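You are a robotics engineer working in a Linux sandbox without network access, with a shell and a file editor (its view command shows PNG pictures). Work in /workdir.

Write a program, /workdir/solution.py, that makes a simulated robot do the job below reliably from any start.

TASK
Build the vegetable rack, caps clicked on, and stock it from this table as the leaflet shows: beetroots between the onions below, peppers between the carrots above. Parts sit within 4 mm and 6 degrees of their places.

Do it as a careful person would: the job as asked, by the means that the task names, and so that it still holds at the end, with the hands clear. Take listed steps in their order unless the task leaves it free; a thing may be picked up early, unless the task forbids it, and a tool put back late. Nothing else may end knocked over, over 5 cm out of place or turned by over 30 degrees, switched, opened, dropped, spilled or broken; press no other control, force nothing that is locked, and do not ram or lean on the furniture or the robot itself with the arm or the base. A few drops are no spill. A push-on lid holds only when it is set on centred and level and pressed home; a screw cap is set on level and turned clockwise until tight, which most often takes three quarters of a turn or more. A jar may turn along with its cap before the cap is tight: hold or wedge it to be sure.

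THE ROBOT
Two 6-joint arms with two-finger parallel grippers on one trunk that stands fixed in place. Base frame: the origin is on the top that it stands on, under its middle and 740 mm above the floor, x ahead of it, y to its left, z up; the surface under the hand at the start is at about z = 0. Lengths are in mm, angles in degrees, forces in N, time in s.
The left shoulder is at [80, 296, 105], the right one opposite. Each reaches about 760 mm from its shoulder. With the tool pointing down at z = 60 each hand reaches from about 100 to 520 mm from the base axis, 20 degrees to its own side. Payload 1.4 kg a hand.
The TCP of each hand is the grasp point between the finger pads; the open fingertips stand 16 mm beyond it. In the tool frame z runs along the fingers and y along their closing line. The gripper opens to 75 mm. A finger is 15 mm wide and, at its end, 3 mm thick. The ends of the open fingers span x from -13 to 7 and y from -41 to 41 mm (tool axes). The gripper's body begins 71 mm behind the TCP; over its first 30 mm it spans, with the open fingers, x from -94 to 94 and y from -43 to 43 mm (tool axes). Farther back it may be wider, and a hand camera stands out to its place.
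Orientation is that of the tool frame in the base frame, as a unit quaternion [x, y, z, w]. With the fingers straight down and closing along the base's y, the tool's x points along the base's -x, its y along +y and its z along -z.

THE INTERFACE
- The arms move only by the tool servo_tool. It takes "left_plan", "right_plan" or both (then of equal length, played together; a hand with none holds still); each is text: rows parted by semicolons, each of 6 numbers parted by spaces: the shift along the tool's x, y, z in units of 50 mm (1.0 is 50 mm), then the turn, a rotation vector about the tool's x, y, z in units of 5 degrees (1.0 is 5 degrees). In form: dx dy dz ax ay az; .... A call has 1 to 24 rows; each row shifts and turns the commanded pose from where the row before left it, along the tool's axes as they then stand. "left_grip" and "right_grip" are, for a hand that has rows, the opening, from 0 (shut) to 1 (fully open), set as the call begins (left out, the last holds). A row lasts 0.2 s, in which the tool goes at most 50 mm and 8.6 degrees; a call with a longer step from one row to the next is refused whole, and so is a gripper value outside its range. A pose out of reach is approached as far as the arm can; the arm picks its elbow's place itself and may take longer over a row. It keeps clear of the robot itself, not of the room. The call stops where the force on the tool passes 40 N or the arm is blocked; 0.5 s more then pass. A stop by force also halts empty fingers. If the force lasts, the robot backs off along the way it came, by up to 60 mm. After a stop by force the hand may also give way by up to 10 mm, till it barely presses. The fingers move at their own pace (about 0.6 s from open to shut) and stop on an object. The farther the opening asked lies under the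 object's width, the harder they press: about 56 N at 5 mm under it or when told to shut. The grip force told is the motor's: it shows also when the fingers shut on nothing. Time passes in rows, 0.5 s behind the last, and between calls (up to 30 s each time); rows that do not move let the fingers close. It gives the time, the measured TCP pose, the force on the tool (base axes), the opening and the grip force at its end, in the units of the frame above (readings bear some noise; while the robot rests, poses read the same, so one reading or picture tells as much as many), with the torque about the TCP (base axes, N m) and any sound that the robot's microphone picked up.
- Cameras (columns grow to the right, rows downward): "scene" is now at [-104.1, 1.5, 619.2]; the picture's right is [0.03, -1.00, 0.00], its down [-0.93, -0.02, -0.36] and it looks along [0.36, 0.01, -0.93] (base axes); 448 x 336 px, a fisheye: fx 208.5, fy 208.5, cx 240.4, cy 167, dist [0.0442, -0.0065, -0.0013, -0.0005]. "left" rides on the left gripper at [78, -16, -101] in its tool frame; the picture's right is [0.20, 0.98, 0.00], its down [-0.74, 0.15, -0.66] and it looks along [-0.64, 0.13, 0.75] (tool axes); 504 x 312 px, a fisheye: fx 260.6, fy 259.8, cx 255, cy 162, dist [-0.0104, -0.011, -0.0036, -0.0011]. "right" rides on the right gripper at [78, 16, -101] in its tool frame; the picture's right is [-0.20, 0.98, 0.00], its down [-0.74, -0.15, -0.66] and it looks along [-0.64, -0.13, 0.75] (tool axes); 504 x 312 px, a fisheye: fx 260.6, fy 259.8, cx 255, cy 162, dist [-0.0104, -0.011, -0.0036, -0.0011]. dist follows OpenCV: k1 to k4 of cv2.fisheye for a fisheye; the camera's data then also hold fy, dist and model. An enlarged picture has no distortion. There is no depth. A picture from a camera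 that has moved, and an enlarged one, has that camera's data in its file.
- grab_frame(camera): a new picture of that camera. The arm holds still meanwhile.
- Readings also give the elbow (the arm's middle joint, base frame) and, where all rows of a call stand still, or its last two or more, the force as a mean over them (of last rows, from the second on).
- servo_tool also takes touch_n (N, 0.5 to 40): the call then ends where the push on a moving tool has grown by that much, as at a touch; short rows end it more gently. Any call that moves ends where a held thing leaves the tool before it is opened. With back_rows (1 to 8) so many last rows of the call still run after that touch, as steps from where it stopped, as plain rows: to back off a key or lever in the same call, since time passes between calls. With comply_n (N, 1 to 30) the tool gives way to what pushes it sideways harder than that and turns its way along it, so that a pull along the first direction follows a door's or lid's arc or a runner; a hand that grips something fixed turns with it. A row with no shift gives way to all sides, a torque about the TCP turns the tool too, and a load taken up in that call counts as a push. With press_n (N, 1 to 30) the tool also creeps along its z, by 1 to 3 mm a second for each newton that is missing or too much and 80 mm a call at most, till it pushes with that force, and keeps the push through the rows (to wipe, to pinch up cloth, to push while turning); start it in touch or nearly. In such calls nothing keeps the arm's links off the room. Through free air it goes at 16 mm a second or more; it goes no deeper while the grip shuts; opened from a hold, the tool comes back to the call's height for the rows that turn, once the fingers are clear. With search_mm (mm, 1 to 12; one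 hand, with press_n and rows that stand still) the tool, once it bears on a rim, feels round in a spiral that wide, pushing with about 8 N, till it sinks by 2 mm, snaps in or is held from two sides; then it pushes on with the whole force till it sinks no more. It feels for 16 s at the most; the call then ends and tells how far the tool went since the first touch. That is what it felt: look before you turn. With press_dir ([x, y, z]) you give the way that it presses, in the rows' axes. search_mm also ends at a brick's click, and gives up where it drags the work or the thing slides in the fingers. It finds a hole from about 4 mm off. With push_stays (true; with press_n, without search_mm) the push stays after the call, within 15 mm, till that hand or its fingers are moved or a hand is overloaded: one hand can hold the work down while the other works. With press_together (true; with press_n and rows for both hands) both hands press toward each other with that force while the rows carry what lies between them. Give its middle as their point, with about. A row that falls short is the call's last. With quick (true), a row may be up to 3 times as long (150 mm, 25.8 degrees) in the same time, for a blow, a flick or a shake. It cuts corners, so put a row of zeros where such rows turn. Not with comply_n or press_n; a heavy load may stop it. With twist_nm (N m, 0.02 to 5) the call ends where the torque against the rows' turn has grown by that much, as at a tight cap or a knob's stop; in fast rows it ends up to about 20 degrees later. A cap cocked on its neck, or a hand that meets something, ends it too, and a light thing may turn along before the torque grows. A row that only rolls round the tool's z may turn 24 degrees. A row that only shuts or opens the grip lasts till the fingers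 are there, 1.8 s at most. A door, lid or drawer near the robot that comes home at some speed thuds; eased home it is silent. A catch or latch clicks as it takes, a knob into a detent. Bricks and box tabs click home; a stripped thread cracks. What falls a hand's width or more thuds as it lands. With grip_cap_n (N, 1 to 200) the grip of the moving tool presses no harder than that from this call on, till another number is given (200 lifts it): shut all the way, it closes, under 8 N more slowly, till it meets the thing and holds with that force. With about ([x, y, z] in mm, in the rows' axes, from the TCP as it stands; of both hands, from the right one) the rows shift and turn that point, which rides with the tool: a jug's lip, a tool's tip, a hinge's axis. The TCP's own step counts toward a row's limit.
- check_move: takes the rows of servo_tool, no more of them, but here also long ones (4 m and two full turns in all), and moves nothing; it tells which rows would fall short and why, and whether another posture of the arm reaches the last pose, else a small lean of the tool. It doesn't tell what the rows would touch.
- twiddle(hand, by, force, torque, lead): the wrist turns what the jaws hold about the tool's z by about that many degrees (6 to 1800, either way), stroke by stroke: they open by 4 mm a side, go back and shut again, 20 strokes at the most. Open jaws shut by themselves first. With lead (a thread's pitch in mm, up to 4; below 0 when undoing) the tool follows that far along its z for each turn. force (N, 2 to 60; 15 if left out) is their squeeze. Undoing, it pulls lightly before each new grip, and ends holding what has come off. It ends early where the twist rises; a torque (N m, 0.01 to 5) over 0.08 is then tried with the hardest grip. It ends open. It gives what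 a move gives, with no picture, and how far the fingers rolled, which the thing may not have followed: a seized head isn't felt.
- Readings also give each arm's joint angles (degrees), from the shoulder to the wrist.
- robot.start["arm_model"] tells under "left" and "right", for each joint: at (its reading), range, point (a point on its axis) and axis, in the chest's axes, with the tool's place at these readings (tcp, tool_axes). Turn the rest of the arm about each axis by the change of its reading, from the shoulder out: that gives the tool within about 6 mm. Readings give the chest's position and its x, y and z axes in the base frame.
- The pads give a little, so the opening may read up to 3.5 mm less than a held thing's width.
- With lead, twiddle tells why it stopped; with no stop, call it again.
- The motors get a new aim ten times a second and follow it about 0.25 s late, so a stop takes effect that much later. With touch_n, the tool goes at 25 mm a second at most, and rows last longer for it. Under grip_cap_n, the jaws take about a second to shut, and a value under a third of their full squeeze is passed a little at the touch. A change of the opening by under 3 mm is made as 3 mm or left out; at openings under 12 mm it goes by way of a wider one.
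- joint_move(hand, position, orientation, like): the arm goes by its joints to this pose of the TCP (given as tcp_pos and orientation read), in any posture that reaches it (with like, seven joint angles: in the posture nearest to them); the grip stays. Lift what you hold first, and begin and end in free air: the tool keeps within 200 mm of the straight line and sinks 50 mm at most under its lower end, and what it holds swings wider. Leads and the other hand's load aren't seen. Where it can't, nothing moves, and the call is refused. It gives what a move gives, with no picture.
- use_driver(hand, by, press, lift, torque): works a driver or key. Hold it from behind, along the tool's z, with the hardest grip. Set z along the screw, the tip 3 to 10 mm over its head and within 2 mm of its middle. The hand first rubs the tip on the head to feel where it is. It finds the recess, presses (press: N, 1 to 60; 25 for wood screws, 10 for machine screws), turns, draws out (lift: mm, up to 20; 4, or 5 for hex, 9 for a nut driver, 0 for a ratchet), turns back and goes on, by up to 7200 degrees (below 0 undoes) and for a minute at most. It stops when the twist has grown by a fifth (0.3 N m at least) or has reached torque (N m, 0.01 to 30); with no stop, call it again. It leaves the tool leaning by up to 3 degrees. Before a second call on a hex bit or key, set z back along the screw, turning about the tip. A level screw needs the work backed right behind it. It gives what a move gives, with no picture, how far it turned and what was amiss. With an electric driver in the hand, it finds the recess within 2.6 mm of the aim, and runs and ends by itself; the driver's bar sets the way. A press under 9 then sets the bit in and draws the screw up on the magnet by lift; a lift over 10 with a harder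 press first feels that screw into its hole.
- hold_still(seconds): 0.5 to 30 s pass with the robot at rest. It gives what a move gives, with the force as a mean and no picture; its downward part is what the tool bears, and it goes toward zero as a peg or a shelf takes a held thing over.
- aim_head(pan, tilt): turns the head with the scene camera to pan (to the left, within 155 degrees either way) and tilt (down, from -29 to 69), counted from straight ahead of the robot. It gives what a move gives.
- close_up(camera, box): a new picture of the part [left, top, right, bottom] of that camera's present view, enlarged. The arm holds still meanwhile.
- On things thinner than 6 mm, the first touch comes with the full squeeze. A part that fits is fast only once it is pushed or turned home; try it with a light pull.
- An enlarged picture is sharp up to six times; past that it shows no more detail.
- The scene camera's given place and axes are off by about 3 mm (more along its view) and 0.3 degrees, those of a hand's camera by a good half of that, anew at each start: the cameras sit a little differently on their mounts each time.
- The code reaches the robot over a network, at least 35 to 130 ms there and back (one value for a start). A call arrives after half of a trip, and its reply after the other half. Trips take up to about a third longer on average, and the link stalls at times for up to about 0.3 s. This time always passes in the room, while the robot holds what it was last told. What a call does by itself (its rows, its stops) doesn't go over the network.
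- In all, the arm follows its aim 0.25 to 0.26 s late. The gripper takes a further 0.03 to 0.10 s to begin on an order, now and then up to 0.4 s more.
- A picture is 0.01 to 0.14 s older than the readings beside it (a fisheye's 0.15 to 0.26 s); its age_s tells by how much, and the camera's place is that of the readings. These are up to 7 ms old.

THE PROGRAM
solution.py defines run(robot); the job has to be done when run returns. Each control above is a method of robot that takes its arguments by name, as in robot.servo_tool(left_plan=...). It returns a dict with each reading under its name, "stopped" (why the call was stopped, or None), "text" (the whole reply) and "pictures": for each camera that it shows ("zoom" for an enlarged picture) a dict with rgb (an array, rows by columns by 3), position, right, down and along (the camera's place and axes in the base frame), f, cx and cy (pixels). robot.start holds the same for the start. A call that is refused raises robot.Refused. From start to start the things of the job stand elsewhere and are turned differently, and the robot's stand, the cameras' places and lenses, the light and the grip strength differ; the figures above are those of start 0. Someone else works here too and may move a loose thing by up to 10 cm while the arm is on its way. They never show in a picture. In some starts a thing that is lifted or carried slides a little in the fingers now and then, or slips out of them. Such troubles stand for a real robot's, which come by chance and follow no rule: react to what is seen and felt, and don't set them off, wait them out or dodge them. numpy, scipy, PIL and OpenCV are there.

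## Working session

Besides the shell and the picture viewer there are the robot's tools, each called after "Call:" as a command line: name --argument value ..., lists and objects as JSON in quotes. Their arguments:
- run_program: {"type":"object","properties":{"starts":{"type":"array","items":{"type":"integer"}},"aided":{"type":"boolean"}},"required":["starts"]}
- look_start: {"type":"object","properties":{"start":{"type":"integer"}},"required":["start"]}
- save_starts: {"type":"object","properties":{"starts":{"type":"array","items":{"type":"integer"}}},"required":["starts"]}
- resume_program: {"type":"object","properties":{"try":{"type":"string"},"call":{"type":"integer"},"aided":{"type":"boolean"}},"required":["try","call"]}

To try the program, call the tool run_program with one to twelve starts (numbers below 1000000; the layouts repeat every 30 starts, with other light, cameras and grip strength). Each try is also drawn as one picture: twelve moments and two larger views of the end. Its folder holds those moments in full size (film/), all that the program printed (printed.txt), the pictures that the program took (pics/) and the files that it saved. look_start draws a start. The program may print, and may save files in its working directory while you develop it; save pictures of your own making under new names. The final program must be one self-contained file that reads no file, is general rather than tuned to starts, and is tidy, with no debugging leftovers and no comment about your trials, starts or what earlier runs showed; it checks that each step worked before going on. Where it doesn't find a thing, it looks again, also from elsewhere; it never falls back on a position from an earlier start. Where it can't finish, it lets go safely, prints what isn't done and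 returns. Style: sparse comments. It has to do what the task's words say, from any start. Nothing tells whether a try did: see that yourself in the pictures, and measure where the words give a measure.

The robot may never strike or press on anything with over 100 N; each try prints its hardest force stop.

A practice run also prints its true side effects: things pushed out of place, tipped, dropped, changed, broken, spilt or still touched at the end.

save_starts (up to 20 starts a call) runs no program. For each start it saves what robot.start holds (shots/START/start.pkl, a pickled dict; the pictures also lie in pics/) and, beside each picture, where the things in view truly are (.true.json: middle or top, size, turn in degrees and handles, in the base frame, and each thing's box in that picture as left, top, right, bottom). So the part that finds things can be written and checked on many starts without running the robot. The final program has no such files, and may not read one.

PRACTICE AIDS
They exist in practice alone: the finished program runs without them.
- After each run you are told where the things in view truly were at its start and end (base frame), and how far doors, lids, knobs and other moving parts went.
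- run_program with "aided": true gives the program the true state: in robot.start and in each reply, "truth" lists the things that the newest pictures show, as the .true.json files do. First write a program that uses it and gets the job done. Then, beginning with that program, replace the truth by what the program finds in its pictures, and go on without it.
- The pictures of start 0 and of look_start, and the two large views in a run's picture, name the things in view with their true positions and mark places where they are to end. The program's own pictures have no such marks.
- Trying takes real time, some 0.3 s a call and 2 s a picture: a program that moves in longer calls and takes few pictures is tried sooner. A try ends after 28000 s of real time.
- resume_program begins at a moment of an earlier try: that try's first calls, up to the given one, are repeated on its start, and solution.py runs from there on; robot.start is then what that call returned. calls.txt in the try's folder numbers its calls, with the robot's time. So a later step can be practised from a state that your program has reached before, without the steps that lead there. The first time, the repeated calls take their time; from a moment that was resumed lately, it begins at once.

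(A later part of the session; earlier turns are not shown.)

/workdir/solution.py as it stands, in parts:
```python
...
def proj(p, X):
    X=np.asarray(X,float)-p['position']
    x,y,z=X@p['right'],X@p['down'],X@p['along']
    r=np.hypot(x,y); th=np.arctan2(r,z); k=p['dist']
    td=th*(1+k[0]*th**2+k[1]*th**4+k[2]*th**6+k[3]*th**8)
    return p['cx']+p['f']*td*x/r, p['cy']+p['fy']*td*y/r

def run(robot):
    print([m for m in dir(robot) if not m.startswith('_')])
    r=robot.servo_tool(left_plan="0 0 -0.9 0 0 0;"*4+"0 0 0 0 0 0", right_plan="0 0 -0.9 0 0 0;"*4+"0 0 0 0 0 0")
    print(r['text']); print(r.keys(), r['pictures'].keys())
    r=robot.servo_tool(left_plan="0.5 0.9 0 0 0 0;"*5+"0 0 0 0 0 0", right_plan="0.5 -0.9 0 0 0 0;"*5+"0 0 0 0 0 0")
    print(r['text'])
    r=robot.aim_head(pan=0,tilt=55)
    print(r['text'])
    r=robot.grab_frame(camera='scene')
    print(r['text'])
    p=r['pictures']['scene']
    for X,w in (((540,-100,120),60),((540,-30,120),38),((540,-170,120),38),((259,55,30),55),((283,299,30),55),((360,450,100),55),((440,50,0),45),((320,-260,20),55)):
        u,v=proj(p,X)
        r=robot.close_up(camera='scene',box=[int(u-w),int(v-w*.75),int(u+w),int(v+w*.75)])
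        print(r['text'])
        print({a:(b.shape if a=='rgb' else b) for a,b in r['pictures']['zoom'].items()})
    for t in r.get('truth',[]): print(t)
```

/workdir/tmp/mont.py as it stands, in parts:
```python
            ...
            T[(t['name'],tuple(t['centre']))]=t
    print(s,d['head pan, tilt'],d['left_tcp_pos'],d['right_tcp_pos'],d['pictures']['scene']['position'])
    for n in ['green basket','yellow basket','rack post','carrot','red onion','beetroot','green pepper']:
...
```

```bash
cd /workdir; cat > tmp/kin0.py <<'E'
import pickle,numpy as np
from scipy.spatial.transform import Rotation as Ro
np.set_printoptions(precision=2,suppress=True,linewidth=150)
for s in (0,1,5,23):
  d=pickle.load(open(f'shots/{s}/start.pkl','rb'))
  for h in ('left','right'):
    m=d['arm_model'][h]
    at=np.array(m['at']);P=np.array(m['point']);A=np.array(m['axis'])
    # express at reference config
    q=np.array([0,0,0,90,0,90,0.])
    Rm=np.eye(3);t=np.zeros(3);out=[]
    for i in range(7):
        p=Rm@P[i]+t; a=Rm@A[i]
        if i==2: continue
        out.append((p,a))
        R=Ro.from_rotvec(a/np.linalg.norm(a)*np.radians(q[i]-at[i])).as_matrix()
        Rm=R@Rm; t=R@(t-p)+p
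    print(s,h,m['range'])
    for p,a in out: print('   ',p,a)
    print('  tcp',Rm@np.array(m['tcp'])+t, (Rm@np.array(m['tool_axes']).T).T.ravel())
E
python3 tmp/kin0.py; cat runs/004_start6/calls.txt; ls runs/004_start6 runs/004_start6/*
```

```text
0 left [[-148.0, 173.0], [-88.0, 118.0], [0.0, 0.0], [2.0, 175.0], [-88.0, 88.0], [2.0, 178.0], [-118.0, 118.0]]
    [ 60.  300.  -40.9] [ 0.  0. -1.]
    [ 80.02 299.99   0.  ] [-0.  1.  0.]
    [ 79.99 300.   263.98] [-0.  1. -0.]
    [325.03 299.95 324.01] [-0.  1. -0.]
    [399.   300.02 363.52] [-0. -0.  1.]
    [434.24 299.97 324.03] [-1. -0. -0.]
  tcp [565.32 300.03 280.02] [ 0. -0. -1. -0.  1. -0.  1.  0.  0.]
0 right [[-148.0, 173.0], [-88.0, 118.0], [0.0, 0.0], [2.0, 175.0], [-88.0, 88.0], [2.0, 178.0], [-118.0, 118.0]]
    [  60.  -300.   -40.9] [0. 0. 1.]
    [  80.   -299.95    0.  ] [0. 1. 0.]
    [  80.01 -300.    263.99] [ 0.  1. -0.]
    [ 324.99 -299.95  324.  ] [ 0.  1. -0.]
    [ 398.98 -300.02  363.46] [-0. -0. -1.]
    [ 434.26 -299.99  323.95] [1. 0. 0.]
  tcp [ 565.25 -300.02  280.04] [ 0.  0. -1. -0.  1.  0.  1.  0.  0.]
1 left [[-148.0, 173.0], [-88.0, 118.0], [0.0, 0.0], [2.0, 175.0], [-88.0, 88.0], [2.0, 178.0], [-118.0, 118.0]]
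    [ 60.  300.  -40.9] [ 0.  0. -1.]
    [ 80.   299.98  -0.  ] [-0.  1.  0.]
    [ 79.98 299.97 264.01] [-0.  1.  0.]
    [324.98 300.01 324.02] [-0.  1.  0.]
    [398.94 300.05 363.54] [-0. -0.  1.]
    [434.24 300.03 324.06] [-1. -0. -0.]
  tcp [565.27 300.08 280.03] [ 0. -0. -1. -0.  1. -0.  1.  0.  0.]
1 right [[-148.0, 173.0], [-88.0, 118.0], [0.0, 0.0], [2.0, 175.0], [-88.0, 88.0], [2.0, 178.0], [-118.0, 118.0]]
    [  60.  -300.   -40.9] [0. 0. 1.]
    [  80.   -299.97   -0.  ] [-0.  1.  0.]
    [  79.96 -299.95  264.08] [-0.  1.  0.]
    [ 324.98 -299.96  324.04] [-0.  1.  0.]
    [ 398.94 -299.97  363.48] [ 0. -0. -1.]
    [ 434.24 -300.03  324.01] [1. 0. 0.]
  tcp [ 565.25 -299.99  280.06] [-0. -0. -1. -0.  1. -0.  1.  0.  0.]
5 left [[-148.0, 173.0], [-88.0, 118.0], [0.0, 0.0], [2.0, 175.0], [-88.0, 88.0], [2.0, 178.0], [-118.0, 118.0]]
    [ 60.  300.  -40.9] [ 0.  0. -1.]
    [ 80. 300.  -0.] [-0.  1.  0.]
    [ 79.98 299.93 264.01] [-0.  1. -0.]
    [325.02 299.98 324.03] [-0.  1.  0.]
    [399.07 299.98 363.49] [ 0. -0.  1.]
    [434.33 300.01 323.99] [-1. -0.  0.]
  tcp [565.35 300.03 280.01] [-0. -0. -1. -0.  1.  0.  1.  0. -0.]
5 right [[-148.0, 173.0], [-88.0, 118.0], [0.0, 0.0], [2.0, 175.0], [-88.0, 88.0], [2.0, 178.0], [-118.0, 118.0]]
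    [  60.  -300.   -40.9] [0. 0. 1.]
    [  80.   -299.95    0.  ] [0. 1. 0.]
    [  80.   -300.    263.99] [ 0.  1. -0.]
    [ 324.98 -299.94  324.05] [ 0.  1. -0.]
    [ 398.99 -300.02  363.55] [-0. -0. -1.]
    [ 434.31 -299.95  324.05] [ 1. -0. -0.]
  tcp [ 565.25 -299.96  280.03] [ 0. -0. -1.  0.  1. -0.  1. -0. -0.]
23 left [[-148.0, 173.0], [-88.0, 118.0], [0.0, 0.0], [2.0, 175.0], [-88.0, 88.0], [2.0, 178.0], [-118.0, 118.0]]
    [ 60.  300.  -40.9] [ 0.  0. -1.]
    [ 80.   299.96  -0.  ] [0. 1. 0.]
    [ 80.03 300.   264.06] [ 0.  1. -0.]
    [324.97 299.97 324.03] [ 0.  1. -0.]
    [398.97 299.97 363.56] [ 0. -0.  1.]
    [434.29 299.95 324.09] [-1.  0.  0.]
  tcp [565.23 299.94 280.08] [-0. -0. -1.  0.  1. -0.  1. -0. -0.]
23 right [[-148.0, 173.0], [-88.0, 118.0], [0.0, 0.0], [2.0, 175.0], [-88.0, 88.0], [2.0, 178.0], [-118.0, 118.0]]
    [  60.  -300.   -40.9] [0. 0. 1.]
    [  80.   -300.01   -0.  ] [-0.  1.  0.]
    [  79.96 -300.02  264.06] [-0.  1.  0.]
    [ 325.04 -300.    324.  ] [-0.  1.  0.]
    [ 399.01 -300.02  363.44] [-0. -0. -1.]
    [ 434.28 -299.99  323.98] [ 1.  0. -0.]
  tcp [ 565.36 -300.03  279.98] [-0.  0. -1. -0.  1.  0.  1.  0. -0.]
1 0.8 s servo_tool
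runs/004_start6/calls.txt
runs/004_start6/film.png
runs/004_start6/printed.txt
runs/004_start6/solution.py

runs/004_start6:
calls.txt
film
film.png
pics
printed.txt
solution.py

runs/004_start6/film:
00_0s.png
01_0s.png
02_0s.png
03_0s.png
04_0s.png
05_0s.png
06_1s.png
07_1s.png
08_1s.png
09_1s.png
10_1s.png
11_1s.png

runs/004_start6/pics:
000_left.json
000_left.png
000_right.json
000_right.png
000_scene.json
000_scene.png
```

```bash
cd /workdir; mkdir -p dev; cat > dev/lib0.py <<'E'
import numpy as np, cv2, pickle
from scipy.spatial.transform import Rotation as Ro
np.set_printoptions(precision=2,suppress=True,linewidth=170)
SIDE={'left':1,'right':-1}
LO=np.array([-148,-88,2,-88,2,-118.]);HI=np.array([173,118,175,88,178,118.])
def rot(ax,deg):
    return Ro.from_rotvec(np.radians(deg)*np.eye(3)['xyz'.index(ax)]).as_matrix()
def pose(R,p):
    T=np.eye(4);T[:3,:3]=R;T[:3,3]=p;return T
R0=np.array([[0,0,1],[0,1,0],[-1,0,0.]])
def fk(h,q,full=False):
    s=SIDE[h]
    R=rot('z',-s*q[0]);p=np.array([60,300*s,105.])+R@[20,0,0];pts=[p]
    R=R@rot('y',q[1]);p=p+R@[0,0,264];pts.append(p)
    R=R@rot('y',q[2]-90);p=p+R@[245,0,60];pts.append(p)
    R=R@rot('y',q[3]);p=p+R@[74,0,0];pts.append(p)
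    R=R@rot('z',s*(q[4]-90))@rot('x',-s*q[5]);p=p+R@[166.3,0,-44]
    T=pose(R@R0,p)
    return (T,pts) if full else T
def ik(h,T):
    s=SIDE[h];R=T[:3,:3]@R0.T
    w=T[:3,3]-R@[166.3,0,-44]-[60,300*s,105.]
    az=np.degrees(np.arctan2(w[1],w[0]))
    R=rot('z',-az)@R
    pit,yaw,roll=Ro.from_matrix(R).as_euler('YZX',degrees=True)
    r=np.hypot(w[0],w[1])-20-74*np.cos(np.radians(pit));z=w[2]+74*np.sin(np.radians(pit))
    L2=np.hypot(245,60);d=np.hypot(r,z)
    c=(264**2+d*d-L2**2)/(2*264*d)
    if abs(c)>1:return None
    q2=np.degrees(np.arctan2(r,z)-np.arccos(c))
    e=np.array([r-264*np.sin(np.radians(q2)),z-264*np.cos(np.radians(q2))])
    fp=np.degrees(np.arctan2(60,245)-np.arctan2(e[1],e[0]))
    return np.array([-s*az,q2,fp-q2+90,pit-fp,90+s*yaw,-s*roll])
def margin(q):
    return -99 if q is None else min((q-LO).min(),(HI-q).min())
def tool(p,az=0,pitch=90,roll=0):
    return pose(rot('z',az)@rot('y',pitch)@rot('x',roll)@R0,p)
def reading(r,h):
    return pose(Ro.from_quat(r[h+'_orientation']).as_matrix(),r[h+'_tcp_pos'])
def joints(r,h):
    return np.delete(np.array(r[h+'_joint angles']),2)
def diff(A,B):
    return np.r_[B[:3,3]-A[:3,3],np.degrees(Ro.from_matrix(B[:3,:3]@A[:3,:3].T).as_rotvec())]
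def rowstr(A,B):
    D=np.linalg.inv(A)@B
    v=np.r_[D[:3,3]/50,np.degrees(Ro.from_matrix(D[:3,:3]).as_rotvec())/5]
    return ' '.join('%.5f'%x for x in v)
def proj(p, X):
    X=np.asarray(X,float)-p['position']
    x,y,z=X@np.array(p['right']),X@np.array(p['down']),X@np.array(p['along'])
    if p.get('model')!='fisheye':
        return np.stack([p['cx']+p['f']*x/z,p['cy']+p.get('fy',p['f'])*y/z],-1)
    r=np.hypot(x,y)+1e-9; th=np.arctan2(r,z); k=p['dist']
    td=th*(1+k[0]*th**2+k[1]*th**4+k[2]*th**6+k[3]*th**8)
    return np.stack([p['cx']+p['f']*td*x/r, p['cy']+p['fy']*td*y/r],-1)
class Bot:
    def __init__(s,robot):
        s.r=robot;s.last=robot.start
        s.cmd={h:reading(s.last,h) for h in SIDE}
    def play(s,h,Ts,**kw):
        for i in range(0,len(Ts),24):
            rows=[];A=s.cmd[h]
            for T in Ts[i:i+24]:
                rows.append(rowstr(A,T));A=T
            s.last=s.r.servo_tool(**{h+'_plan':';'.join(rows)},**kw)
            s.cmd[h]=A
            if s.last['stopped']: print('STOP',s.last['stopped']);break
        return s.last
    def jmove(s,h,T,step=35,**kw):
        a=ik(h,s.cmd[h]);b=ik(h,T)
        assert margin(b)>0,(b,T)
        n=1
        while True:
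            Ts=[fk(h,a+(b-a)*i/n) for i in range(n+1)]
            d=np.array([diff(A,B) for A,B in zip(Ts,Ts[1:])])
            if np.linalg.norm(d[:,:3],axis=1).max()<step and np.linalg.norm(d[:,3:],axis=1).max()<8:break
            n+=1
        return s.play(h,Ts[1:]+[Ts[-1]],**kw)
    def line(s,h,T,step=25,**kw):
        A=s.cmd[h];d=diff(A,T)
        n=int(max(np.linalg.norm(d[:3])/step,np.linalg.norm(d[3:])/7))+1
        Ts=[pose(Ro.from_rotvec(np.radians(d[3:])*i/n).as_matrix()@A[:3,:3],A[:3,3]+d[:3]*i/n) for i in range(1,n+1)]
        return s.play(h,Ts,**kw)
    def rep(s,h,tag=''):
        print(tag,h,'cmd',s.cmd[h][:3,3],'err',diff(s.cmd[h],reading(s.last,h)),'dq',joints(s.last,h)-ik(h,s.cmd[h]),'F',s.last[h+'_ft_force'],'open',s.last[h+'_opening'])
    def zoom(s,cam,pic,X,w):
        u,v=proj(pic,X);H,W=pic['rgb'].shape[:2]
        h=w*H/W
        u=np.clip(u,w,W-w);v=np.clip(v,h,H-h)
        r=s.r.close_up(camera=cam,box=[int(u-w),int(v-h),int(u+w),int(v+h)])
        return r['pictures']['zoom']
    def grab(s,cam):
        s.g=s.r.grab_frame(camera=cam)
        return s.g['pictures'][cam]
E
cat > tmp/t1.py <<'E'
import sys;sys.path.insert(0,'dev')
from lib0 import *
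for s in (0,5,23):
    d=pickle.load(open(f'shots/{s}/start.pkl','rb'))
    for h in SIDE:
        print(diff(fk(h,joints(d,h)),reading(d,h)),ik(h,reading(d,h))-joints(d,h))
q=np.array([20,30,80,40,60,30.])
for h in SIDE: print(ik(h,fk(h,q)))
for pitch in (100,90,75,60,45,30,15,0):
    print('pitch',pitch)
    for z in (10,50,100,150,200,250,300,350,400):
        rs=[r for r in range(0,900,10) if margin(ik('left',tool([60+r,300,z],0,pitch)))>1]
        print('   z',z,(rs[0],rs[-1]) if rs else None,end=';')
    print()
E
python3 tmp/t1.py
cat > dev/e1.py <<'E'
def run(robot):
    b=Bot(robot)
    for h in SIDE:
        s=SIDE[h]
        b.line(h,tool(b.cmd[h][:3,3]+[0,0,120],0,60)); b.rep(h)
        b.jmove(h,fk(h,[-35,-30,70,60,90,0])); b.rep(h)
        print(b.last['text'])
    r=robot.aim_head(pan=0,tilt=50)
    p=b.grab('scene');print(b.g['text'])
    for X,w in (((560,-100,120),70),((560,-30,120),38),((560,-170,120),38),((259,55,30),55),((283,299,30),55),((360,450,100),55),((440,50,0),45),((320,-260,20),55)):
        z=b.zoom('scene',p,X,w)
        print({a:(v.shape if a=='rgb' else v) for a,v in z.items()})
    for t in b.g.get('truth',[]): print(t)
    h='right'
    b.jmove(h,tool([420,-110,230],20,30));b.rep(h)
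    p=b.grab(h);print(b.g['text'])
    for t in b.g.get('truth',[]): print(t)
    b.jmove(h,tool([330,-110,290],20,10));b.rep(h)
    p=b.grab(h)
E
cat dev/lib0.py dev/e1.py > solution.py
```

```text
[ 0.13 -0.05 -0.   -0.02  0.03 -0.02] [-0.    0.06 -0.08  0.05 -0.02 -0.02]
[-0.03  0.25  0.24  0.08 -0.06  0.08] [ 0.01 -0.06  0.03 -0.02 -0.08 -0.07]
[ 0.28  0.03 -0.03  0.03 -0.02  0.01] [ 0.01  0.05 -0.07 -0.    0.03  0.02]
[ 0.07  0.21 -0.34  0.05 -0.04  0.13] [ 0.03 -0.03  0.12 -0.13 -0.04 -0.1 ]
[ 0.17  0.24 -0.11 -0.08 -0.06  0.01] [-0.07 -0.02  0.04 -0.08 -0.08 -0.06]
[-0.22  0.05 -0.08 -0.04  0.1  -0.02] [ 0.02  0.05 -0.04  0.09  0.04  0.05]
[20. 30. 80. 40. 60. 30.]
[20. 30. 80. 40. 60. 30.]
pitch 100
   z 10 (0, 410);   z 50 (0, 380);   z 100 (50, 330);   z 150 None;   z 200 None;   z 250 None;   z 300 None;   z 350 None;   z 400 None;
pitch 90
   z 10 (0, 460);   z 50 (0, 440);   z 100 (40, 400);   z 150 (110, 330);   z 200 None;   z 250 None;   z 300 None;   z 350 None;   z 400 None;
pitch 75
   z 10 (10, 530);   z 50 (20, 520);   z 100 (40, 490);   z 150 (80, 460);   z 200 (140, 390);   z 250 None;   z 300 None;   z 350 None;   z 400 None;
pitch 60
   z 10 (60, 600);   z 50 (50, 580);   z 100 (50, 560);   z 150 (60, 530);   z 200 (90, 500);   z 250 (140, 450);   z 300 (250, 330);   z 350 None;   z 400 None;
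pitch 45
   z 10 (130, 660);   z 50 (110, 650);   z 100 (90, 630);   z 150 (90, 610);   z 200 (90, 580);   z 250 (90, 540);   z 300 (120, 480);   z 350 (190, 410);   z 400 None;
pitch 30
   z 10 (270, 710);   z 50 (180, 710);   z 100 (160, 690);   z 150 (130, 680);   z 200 (130, 650);   z 250 (130, 620);   z 300 (130, 580);   z 350 (130, 520);   z 400 (140, 450);
pitch 15
   z 10 (330, 750);   z 50 (320, 750);   z 100 (220, 740);   z 150 (190, 730);   z 200 (150, 710);   z 250 (150, 690);   z 300 (150, 660);   z 350 (150, 620);   z 400 (150, 560);
pitch 0
   z 10 (520, 770);   z 50 (470, 770);   z 100 (350, 770);   z 150 (240, 760);   z 200 (220, 750);   z 250 (180, 740);   z 300 (170, 710);   z 350 (170, 680);   z 400 (170, 640);
```

Call:
run_program --starts '[6]' --aided true

```text
start 6: the program ran to its end; ended at 16 s after 18 calls; force stops 0; side effects: none; picture: runs/005_start6/film.png
truly, at the start (base frame, mm): green basket middle [259.0, 55.0, 31.0], turned -94.0 degrees; yellow basket middle [283.0, 299.0, 31.0], turned -2.0 degrees; rack post middle [268.0, 447.0, 101.0], turned -87.0 degrees; rack post middle [328.0, 450.0, 101.0], turned -87.0 degrees; rack post middle [388.0, 453.0, 101.0], turned -87.0 degrees; rack post middle [448.0, 456.0, 101.0], turned -87.0 degrees; red onion middle [219.0, -194.0, 29.0], turned -84.0 degrees; red onion middle [330.0, -256.0, 29.0], turned 76.0 degrees; red onion middle [333.0, -341.0, 29.0], turned 116.0 degrees; red onion middle [419.0, -254.0, 29.0], turned -164.0 degrees; beetroot middle [227.0, -272.0, 27.0], turned -45.0 degrees; beetroot middle [419.0, -169.0, 27.0], turned 155.0 degrees; green pepper middle [234.0, -358.0, 42.0], turned -5.0 degrees; green pepper middle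 [319.0, -180.0, 42.0], turned 35.0 degrees; carrot middle [398.0, 51.0, 14.0], turned -93.0 degrees; carrot middle [479.0, 52.0, 14.0], turned 85.0 degrees
truly, at the end (base frame, mm): green basket middle [259.0, 55.0, 31.0], turned -94.0 degrees; yellow basket middle [283.0, 299.0, 31.0], turned -2.0 degrees; rack post middle [268.0, 447.0, 101.0], turned -87.0 degrees; rack post middle [328.0, 450.0, 101.0], turned -87.0 degrees; rack post middle [388.0, 453.0, 101.0], turned -87.0 degrees; rack post middle [448.0, 456.0, 101.0], turned -87.0 degrees; red onion middle [219.0, -194.0, 29.0], turned -84.0 degrees; red onion middle [330.0, -256.0, 29.0], turned 76.0 degrees; red onion middle [333.0, -341.0, 29.0], turned 116.0 degrees; red onion middle [419.0, -254.0, 29.0], turned -164.0 degrees; beetroot middle [227.0, -272.0, 27.0], turned -45.0 degrees; beetroot middle [419.0, -169.0, 27.0], turned 155.0 degrees; green pepper middle [234.0, -358.0, 42.0], turned -5.0 degrees; green pepper middle [319.0, -180.0, 42.0], turned 35.0 degrees; carrot middle [398.0, 51.0, 14.0], turned -93.0 degrees; carrot middle [479.0, 52.0, 14.0], turned 85.0 degrees
 'foot_top_z': [-5.0, 33.0]}
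 right cmd [ 420. -110.  230.] err [-1.7   1.2   7.1   0.02 -0.63  0.42] dq [ 0.25 -0.38 -0.87  0.78 -0.04 -0.33] F [-0.7, -0.4, 1.7] open 75.0
taken
{'name': 'green basket', 'centre': [259.0, 55.0, 31.0], 'size': [276.0, 161.0, 62.0], 'yaw': -94.0, 'tilt': 0, 'foot_top_z': [0.0, 62.0]}
{'name': 'yellow basket', 'centre': [283.0, 299.0, 31.0], 'size': [277.0, 161.0, 62.0], 'yaw': -2.0, 'tilt': 0, 'foot_top_z': [0.0, 62.0]}
{'name': 'rack post', 'centre': [268.0, 447.0, 101.0], 'size': [15.0, 15.0, 190.0], 'yaw': -87.0, 'tilt': 0, 'foot_top_z': [6.0, 196.0]}
{'name': 'rack post', 'centre': [328.0, 450.0, 101.0], 'size': [15.0, 15.0, 190.0], 'yaw': -87.0, 'tilt': 0, 'foot_top_z': [6.0, 196.0]}
{'name': 'rack post', 'centre': [388.0, 453.0, 101.0], 'size': [15.0, 15.0, 190.0], 'yaw': -87.0, 'tilt': 0, 'foot_top_z': [6.0, 196.0]}
{'name': 'rack post', 'centre': [448.0, 456.0, 101.0], 'size': [15.0, 15.0, 190.0], 'yaw': -87.0, 'tilt': 0, 'foot_top_z': [6.0, 196.0]}
{'name': 'red onion', 'centre': [219.0, -194.0, 29.0], 'size': [51.0, 50.0, 52.0], 'yaw': -84.0, 'tilt': 16, 'foot_top_z': [-4.0, 62.0]}
{'name': 'red onion', 'centre': [330.0, -256.0, 29.0], 'size': [51.0, 50.0, 52.0], 'yaw': 76.0, 'tilt': 16, 'foot_top_z': [-4.0, 62.0]}
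{'name': 'red onion', 'centre': [333.0, -341.0, 29.0], 'size': [51.0, 50.0, 52.0], 'yaw': 116.0, 'tilt': 16, 'foot_top_z': [-4.0, 62.0]}
{'name': 'red onion', 'centre': [419.0, -254.0, 29.0], 'size': [51.0, 50.0, 52.0], 'yaw': -164.0, 'tilt': 16, 'foot_top_z': [-4.0, 62.0]}
{'name': 'beetroot', 'centre': [227.0, -272.0, 27.0], 'size': [45.0, 48.0, 45.0], 'yaw': -45.0, 'tilt': 0, 'foot_top_z': [4.0, 49.0]}
{'name': 'beetroot', 'centre': [419.0, -169.0, 27.0], 'size': [45.0, 48.0, 45.0], 'yaw': 155.0, 'tilt': 0, 'foot_top_z': [4.0, 49.0]}
{'name': 'green pepper', 'centre': [234.0, -358.0, 42.0], 'size': [51.0, 52.0, 77.0], 'yaw': -5.0, 'tilt': 3, 'foot_top_z': [2.0, 82.0]}
{'name': 'green pepper', 'centre': [319.0, -180.0, 42.0], 'size': [51.0, 52.0, 77.0], 'yaw': 35.0, 'tilt': 3, 'foot_top_z': [2.0, 82.0]}
{'name': 'carrot', 'centre': [398.0, 51.0, 14.0], 'size': [150.0, 31.0, 31.0], 'yaw': -93.0, 'tilt': 9, 'foot_top_z': [-5.0, 33.0]}
{'name': 'carrot', 'centre': [479.0, 52.0, 14.0], 'size': [150.0, 31.0, 31.0], 'yaw': 85.0, 'tilt': 9, 'foot_top_z': [-5.0, 33.0]}
 right cmd [ 330. -110.  290.] err [ 0.4   2.6  -0.8  -0.08  0.29  0.27] dq [ 0.17  0.54 -0.34  0.12 -0.27  0.24] F [1.8, -0.4, 1.2] open 75.0
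```

```bash
cd /workdir; cut -c1-330 runs/005_start6/printed.txt | head -90; ls runs/005_start6/pics; cat runs/005_start6/calls.txt
```

```text
 left cmd [396.6 295.3 233.3] err [ 0.2   0.1   0.6  -0.3   0.34 -0.2 ] dq [-0.22  0.35 -0.63  0.58 -0.46 -0.2 ] F [2.9, 0.8, 3.5] open 75.0
 left cmd [247.2  431.08 474.82] err [-1.6   1.22 -3.12 -0.47  0.33  0.57] dq [-0.5 -0.2  0.5  0.3  0.   0.2] F [2.2, -2.8, 1.0] open 75.0
clock: 4.3
left_tcp_pos: [245.6, 432.3, 471.7]
left_orientation: [-0.236, 0.732, 0.194, 0.609]
left_ft_force: [2.2, -2.8, 1.0]
left_moment: [-0.04, 0.03, 0.07]
left_opening: 75.0
left_grasp_force: 0.0
left_joint angles: [-35.5, -30.2, 0.0, 70.5, 60.3, 90.0, 0.2]
left_elbow: [-32.1, 235.0, 333.0]
right_tcp_pos: [397.9, -296.0, 119.4]
right_orientation: [-0.01, 1.0, 0.005, -0.014]
right_ft_force: [-0.1, -0.4, -0.7]
right_moment: [0.01, 0.0, 0.0]
right_opening: 75.0
right_grasp_force: 0.1
right_joint angles: [0.5, 26.2, 0.0, 73.8, 81.6, 89.4, -0.6]
right_elbow: [197.1, -298.9, 342.1]
left joints allow a turn about the tool's z of: [120.0, -120.0]
chest position: [-0.1, -0.1, 104.9]
chest axes: [[1.0, 0.0, 0.0], [0.0, 1.0, 0.0], [0.0, 0.0, 1.0]]
head pan, tilt: [0.8, 60.7]
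 right cmd [ 397.8 -296.2  239.4] err [-0.2   0.4  -3.2  -0.07  0.82  0.69] dq [ 0.06  0.53 -0.    0.37 -0.17 -0.54] F [5.1, -1.6, 5.4] open 75.0
 right cmd [ 247.2  -431.08  474.82] err [ 0.6   0.58 -5.02  0.26  1.15 -0.18] dq [ 1.6 -0.   0.4  0.6  1.9 -0.1] F [0.6, 0.7, -3.7] open 75.0
clock: 8.7
left_tcp_pos: [245.8, 432.0, 471.8]
left_orientation: [-0.235, 0.733, 0.193, 0.609]
left_ft_force: [1.4, -2.1, 0.8]
left_moment: [-0.02, 0.03, 0.08]
left_opening: 75.0
left_grasp_force: 0.1
left_joint angles: [-35.5, -30.2, 0.0, 70.5, 60.3, 89.9, 0.2]
left_elbow: [-31.9, 234.0, 332.9]
right_tcp_pos: [247.8, -430.5, 469.8]
right_orientation: [0.231, 0.737, -0.195, 0.605]
right_ft_force: [0.6, 0.7, -3.7]
right_moment: [0.01, 0.01, -0.03]
right_opening: 75.0
right_grasp_force: 0.1
right_joint angles: [-33.4, -30.0, 0.0, 70.4, 60.6, 91.9, -0.1]
right_elbow: [-32.9, -238.1, 333.9]
right joints allow a turn about the tool's z of: [120.0, -120.0]
chest position: [-0.1, -0.1, 104.9]
chest axes: [[1.0, 0.0, 0.0], [0.0, 1.0, 0.0], [0.0, 0.0, 1.0]]
head pan, tilt: [0.8, 60.7]
taken
{'position': array([-83. ,  -0.1, 641.2]), 'right': array([-0., -1.,  0.]), 'down': array([-0.77,  0.  , -0.64]), 'along': array([ 0.64, -0.  , -0.77]), 'f': 596.9, 'cx': 140.1, 'cy': 356.8, 'age_s': 0.223, 'rgb': (448, 448, 3)}
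{'position': array([-83. ,  -0.1, 641.2]), 'right': array([-0., -1.,  0.]), 'down': array([-0.77,  0.  , -0.64]), 'along': array([ 0.64, -0.  , -0.77]), 'f': 1176.8, 'cx': 184.1, 'cy': 461.7, 'age_s': 0.226, 'rgb': (448, 448, 3)}
{'position': array([-83. ,  -0.1, 641.2]), 'right': array([-0., -1.,  0.]), 'down': array([-0.77,  0.  , -0.64]), 'along': array([ 0.64, -0.  , -0.77]), 'f': 1135.4, 'cx': -20.0, 'cy': 454.0, 'age_s': 0.22, 'rgb': (448, 448, 3)}
{'position': array([-83. ,  -0.1, 641.2]), 'right': array([-0., -1.,  0.]), 'down': array([-0.77,  0.  , -0.64]), 'along': array([ 0.64, -0.  , -0.77]), 'f': 789.5, 'cx': 297.6, 'cy': 63.6, 'age_s': 0.223, 'rgb': (448, 448, 3)}
{'position': array([-83. ,  -0.1, 641.2]), 'right': array([-0., -1.,  0.]), 'down': array([-0.77,  0.  , -0.64]), 'along': array([ 0.64, -0.  , -0.77]), 'f': 674.3, 'cx': 543.6, 'cy': 100.1, 'age_s': 0.236, 'rgb': (448, 448, 3)}
{'position': array([-83. ,  -0.1, 641.2]), 'right': array([-0., -1.,  0.]), 'down': array([-0.77,  0.  , -0.64]), 'along': array([ 0.64, -0.  , -0.77]), 'f': 580.6, 'cx': 638.4, 'cy': 216.3, 'age_s': 0.207, 'rgb': (448, 448, 3)}
{'position': array([-83. ,  -0.1, 641.2]), 'right': array([-0., -1.,  0.]), 'down': array([-0.77,  0.  , -0.64]), 'along': array([ 0.64, -0.  , -0.77]), 'f': 1011.8, 'cx': 292.4, 'cy': 211.0, 'age_s': 0.233, 'rgb': (448, 448, 3)}
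{'position': array([-83. ,  -0.1, 641.2]), 'right': array([-0., -1.,  0.]), 'down': array([-0.77,  0.  , -0.64]), 'along': array([ 0.64, -0.  , -0.77]), 'f': 718.6, 'cx': -54.3, 'cy': 124.7, 'age_s': 0.227, 'rgb': (448, 448, 3)}
{'name': 'green basket', 'centre': [259.0, 55.0, 31.0], 'size': [276.0, 161.0, 62.0], 'yaw': -94.0, 'tilt': 0, 'foot_top_z': [0.0, 62.0]}
{'name': 'yellow basket', 'centre': [283.0, 299.0, 31.0], 'size': [277.0, 161.0, 62.0], 'yaw': -2.0, 'tilt': 0, 'foot_top_z': [0.0, 62.0]}
{'name': 'rack post', 'centre': [268.0, 447.0, 101.0], 'size': [15.0, 15.0, 190.0], 'yaw': -87.0, 'tilt': 0, 'foot_top_z': [6.0, 196.0]}
{'name': 'rack post', 'centre': [328.0, 450.0, 101.0], 'size': [15.0, 15.0, 190.0], 'yaw': -87.0, 'tilt': 0, 'foot_top_z': [6.0, 196.0]}
{'name': 'rack post', 'centre': [388.0, 453.0, 101.0], 'size': [15.0, 15.0, 190.0], 'yaw': -87.0, 'tilt': 0, 'foot_top_z': [6.0, 196.0]}
{'name': 'rack post', 'centre': [448.0, 456.0, 101.0], 'size': [15.0, 15.0, 190.0], 'yaw': -87.0, 'tilt': 0, 'foot_top_z': [6.0, 196.0]}
{'name': 'red onion', 'centre': [219.0, -194.0, 29.0], 'size': [51.0, 50.0, 52.0], 'yaw': -84.0, 'tilt': 16, 'foot_top_z': [-4.0, 62.0]}
{'name': 'red onion', 'centre': [330.0, -256.0, 29.0], 'size': [51.0, 50.0, 52.0], 'yaw': 76.0, 'tilt': 16, 'foot_top_z': [-4.0, 62.0]}
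{'name': 'red onion', 'centre': [333.0, -341.0, 29.0], 'size': [51.0, 50.0, 52.0], 'yaw': 116.0, 'tilt': 16, 'foot_top_z': [-4.0, 62.0]}
{'name': 'red onion', 'centre': [419.0, -254.0, 29.0], 'size': [51.0, 50.0, 52.0], 'yaw': -164.0, 'tilt': 16, 'foot_top_z': [-4.0, 62.0]}
{'name': 'beetroot', 'centre': [227.0, -272.0, 27.0], 'size': [45.0, 48.0, 45.0], 'yaw': -45.0, 'tilt': 0, 'foot_top_z': [4.0, 49.0]}
{'name': 'beetroot', 'centre': [419.0, -169.0, 27.0], 'size': [45.0, 48.0, 45.0], 'yaw': 155.0, 'tilt': 0, 'foot_top_z': [4.0, 49.0]}
{'name': 'green pepper', 'centre': [234.0, -358.0, 42.0], 'size': [51.0, 52.0, 77.0], 'yaw': -5.0, 'tilt': 3, 'foot_top_z': [2.0, 82.0]}
{'name': 'green pepper', 'centre': [319.0, -180.0, 42.0], 'size': [51.0, 52.0, 77.0], 'yaw': 35.0, 'tilt': 3, 'foot_top_z': [2.0, 82.0]}
{'name': 'carrot', 'centre': [398.0, 51.0, 14.0], 'size': [150.0, 31.0, 31.0], 'yaw': -93.0, 'tilt': 9, 'foot_top_z': [-5.0, 33.0]}
{'name': 'carrot', 'centre': [479.0, 52.0, 14.0], 'size': [150.0, 31.0, 31.0], 'yaw': 85.0, 'tilt': 9, 'foot_top_z': [-5.0, 33.0]}
 right cmd [ 420. -110.  230.] err [-1.7   1.2   7.1   0.02 -0.63  0.42] dq [ 0.25 -0.38 -0.87  0.78 -0.04 -0.33] F [-0.7, -0.4, 1.7] open 75.0
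taken
{'name': 'green basket', 'centre': [259.0, 55.0, 31.0], 'size': [276.0, 161.0, 62.0], 'yaw': -94.0, 'tilt': 0, 'foot_top_z': [0.0, 62.0]}
{'name': 'yellow basket', 'centre': [283.0, 299.0, 31.0], 'size': [277.0, 161.0, 62.0], 'yaw': -2.0, 'tilt': 0, 'foot_top_z': [0.0, 62.0]}
{'name': 'rack post', 'centre': [268.0, 447.0, 101.0], 'size': [15.0, 15.0, 190.0], 'yaw': -87.0, 'tilt': 0, 'foot_top_z': [6.0, 196.0]}
{'name': 'rack post', 'centre': [328.0, 450.0, 101.0], 'size': [15.0, 15.0, 190.0], 'yaw': -87.0, 'tilt': 0, 'foot_top_z': [6.0, 196.0]}
{'name': 'rack post', 'centre': [388.0, 453.0, 101.0], 'size': [15.0, 15.0, 190.0], 'yaw': -87.0, 'tilt': 0, 'foot_top_z': [6.0, 196.0]}
{'name': 'rack post', 'centre': [448.0, 456.0, 101.0], 'size': [15.0, 15.0, 190.0], 'yaw': -87.0, 'tilt': 0, 'foot_top_z': [6.0, 196.0]}
{'name': 'red onion', 'centre': [219.0, -194.0, 29.0], 'size': [51.0, 50.0, 52.0], 'yaw': -84.0, 'tilt': 16, 'foot_top_z': [-4.0, 62.0]}
{'name': 'red onion', 'centre': [330.0, -256.0, 29.0], 'size': [51.0, 50.0, 52.0], 'yaw': 76.0, 'tilt': 16, 'foot_top_z': [-4.0, 62.0]}
{'name': 'red onion', 'centre': [333.0, -341.0, 29.0], 'size': [51.0, 50.0, 52.0], 'yaw': 116.0, 'tilt': 16, 'foot_top_z': [-4.0, 62.0]}
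{'name': 'red onion', 'centre': [419.0, -254.0, 29.0], 'size': [51.0, 50.0, 52.0], 'yaw': -164.0, 'tilt': 16, 'foot_top_z': [-4.0, 62.0]}
{'name': 'beetroot', 'centre': [227.0, -272.0, 27.0], 'size': [45.0, 48.0, 45.0], 'yaw': -45.0, 'tilt': 0, 'foot_top_z': [4.0, 49.0]}
{'name': 'beetroot', 'centre': [419.0, -169.0, 27.0], 'size': [45.0, 48.0, 45.0], 'yaw': 155.0, 'tilt': 0, 'foot_top_z': [4.0, 49.0]}
{'name': 'green pepper', 'centre': [234.0, -358.0, 42.0], 'size': [51.0, 52.0, 77.0], 'yaw': -5.0, 'tilt': 3, 'foot_top_z': [2.0, 82.0]}
{'name': 'green pepper', 'centre': [319.0, -180.0, 42.0], 'size': [51.0, 52.0, 77.0], 'yaw': 35.0, 'tilt': 3, 'foot_top_z': [2.0, 82.0]}
{'name': 'carrot', 'centre': [398.0, 51.0, 14.0], 'size': [150.0, 31.0, 31.0], 'yaw': -93.0, 'tilt': 9, 'foot_top_z': [-5.0, 33.0]}
{'name': 'carrot', 'centre': [479.0, 52.0, 14.0], 'size': [150.0, 31.0, 31.0], 'yaw': 85.0, 'tilt': 9, 'foot_top_z': [-5.0, 33.0]}
 right cmd [ 330. -110.  290.] err [ 0.4   2.6  -0.8  -0.08  0.29  0.27] dq [ 0.17  0.54 -0.34  0.12 -0.27  0.24] F [1.8, -0.4, 1.2] open 75.0
000_left.json
000_left.png
000_right.json
000_right.png
000_scene.json
000_scene.png
007_scene.json
007_scene.png
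008_zoom.json
008_zoom.png
009_zoom.json
009_zoom.png
010_zoom.json
010_zoom.png
011_zoom.json
011_zoom.png
012_zoom.json
012_zoom.png
013_zoom.json
013_zoom.png
014_zoom.json
014_zoom.png
015_zoom.json
015_zoom.png
017_right.json
017_right.png
020_right.json
020_right.png
1 1.6 s servo_tool
2 4.3 s servo_tool
3 5.9 s servo_tool
4 8.7 s servo_tool
5 9.9 s aim_head
6 9.9 s grab_frame
7 10.0 s close_up
8 10.1 s close_up
9 10.1 s close_up
10 10.2 s close_up
11 10.3 s close_up
12 10.3 s close_up
13 10.4 s close_up
14 10.4 s close_up
15 14.4 s servo_tool
16 14.5 s grab_frame
17 16.1 s servo_tool
18 16.1 s grab_frame
```

View /workdir/runs/005_start6/film.png

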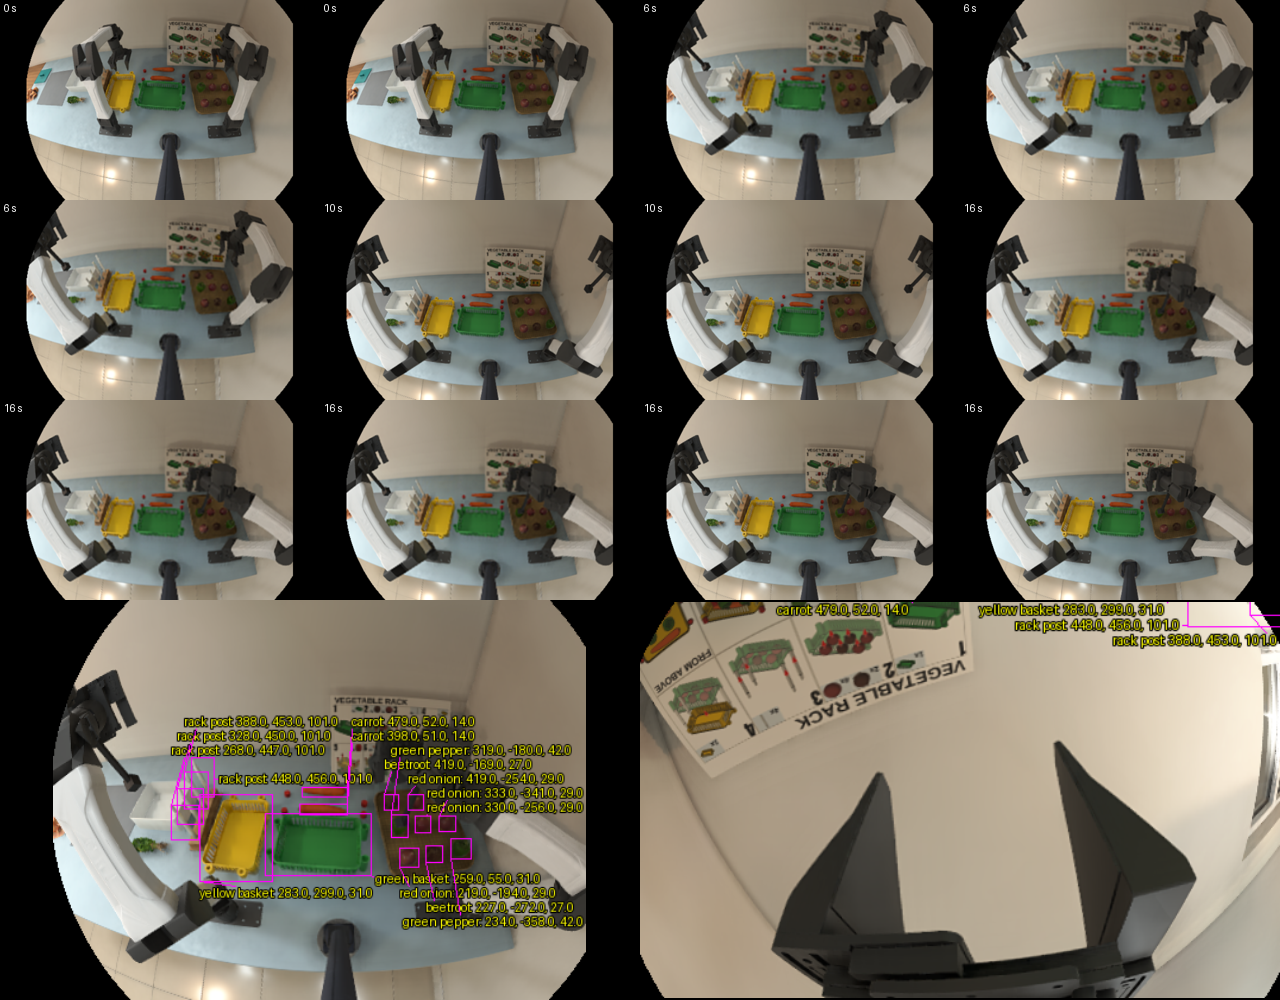

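```bash
cd /workdir; cat > tmp/mm.py <<'E'
import sys,cv2,numpy as np
out=sys.argv[1];cols=int(sys.argv[2]);sc=float(sys.argv[3])
ims=[cv2.imread(f) for f in sys.argv[4:]]
ims=[cv2.resize(i,None,fx=sc,fy=sc,interpolation=cv2.INTER_CUBIC if sc>1 else cv2.INTER_AREA) for i in ims]
H=max(i.shape[0] for i in ims);W=max(i.shape[1] for i in ims)
rows=(len(ims)+cols-1)//cols
M=np.zeros((rows*H,cols*W,3),np.uint8)
for k,(i,f) in enumerate(zip(ims,sys.argv[4:])):
    cv2.putText(i,f.split('/')[-1][:-4],(3,12),0,0.4,(255,0,255),1)
    M[k//cols*H:k//cols*H+i.shape[0],k%cols*W:k%cols*W+i.shape[1]]=i
cv2.imwrite(out,M)
E
P=runs/005_start6/pics; python3 tmp/mm.py tmp/a.png 2 1.8 $P/009_zoom.png $P/010_zoom.png;  python3 tmp/mm.py tmp/b.png 3 1.2 $P/008_zoom.png $P/01[1-5]_zoom.png
```

```text
(no output)
```

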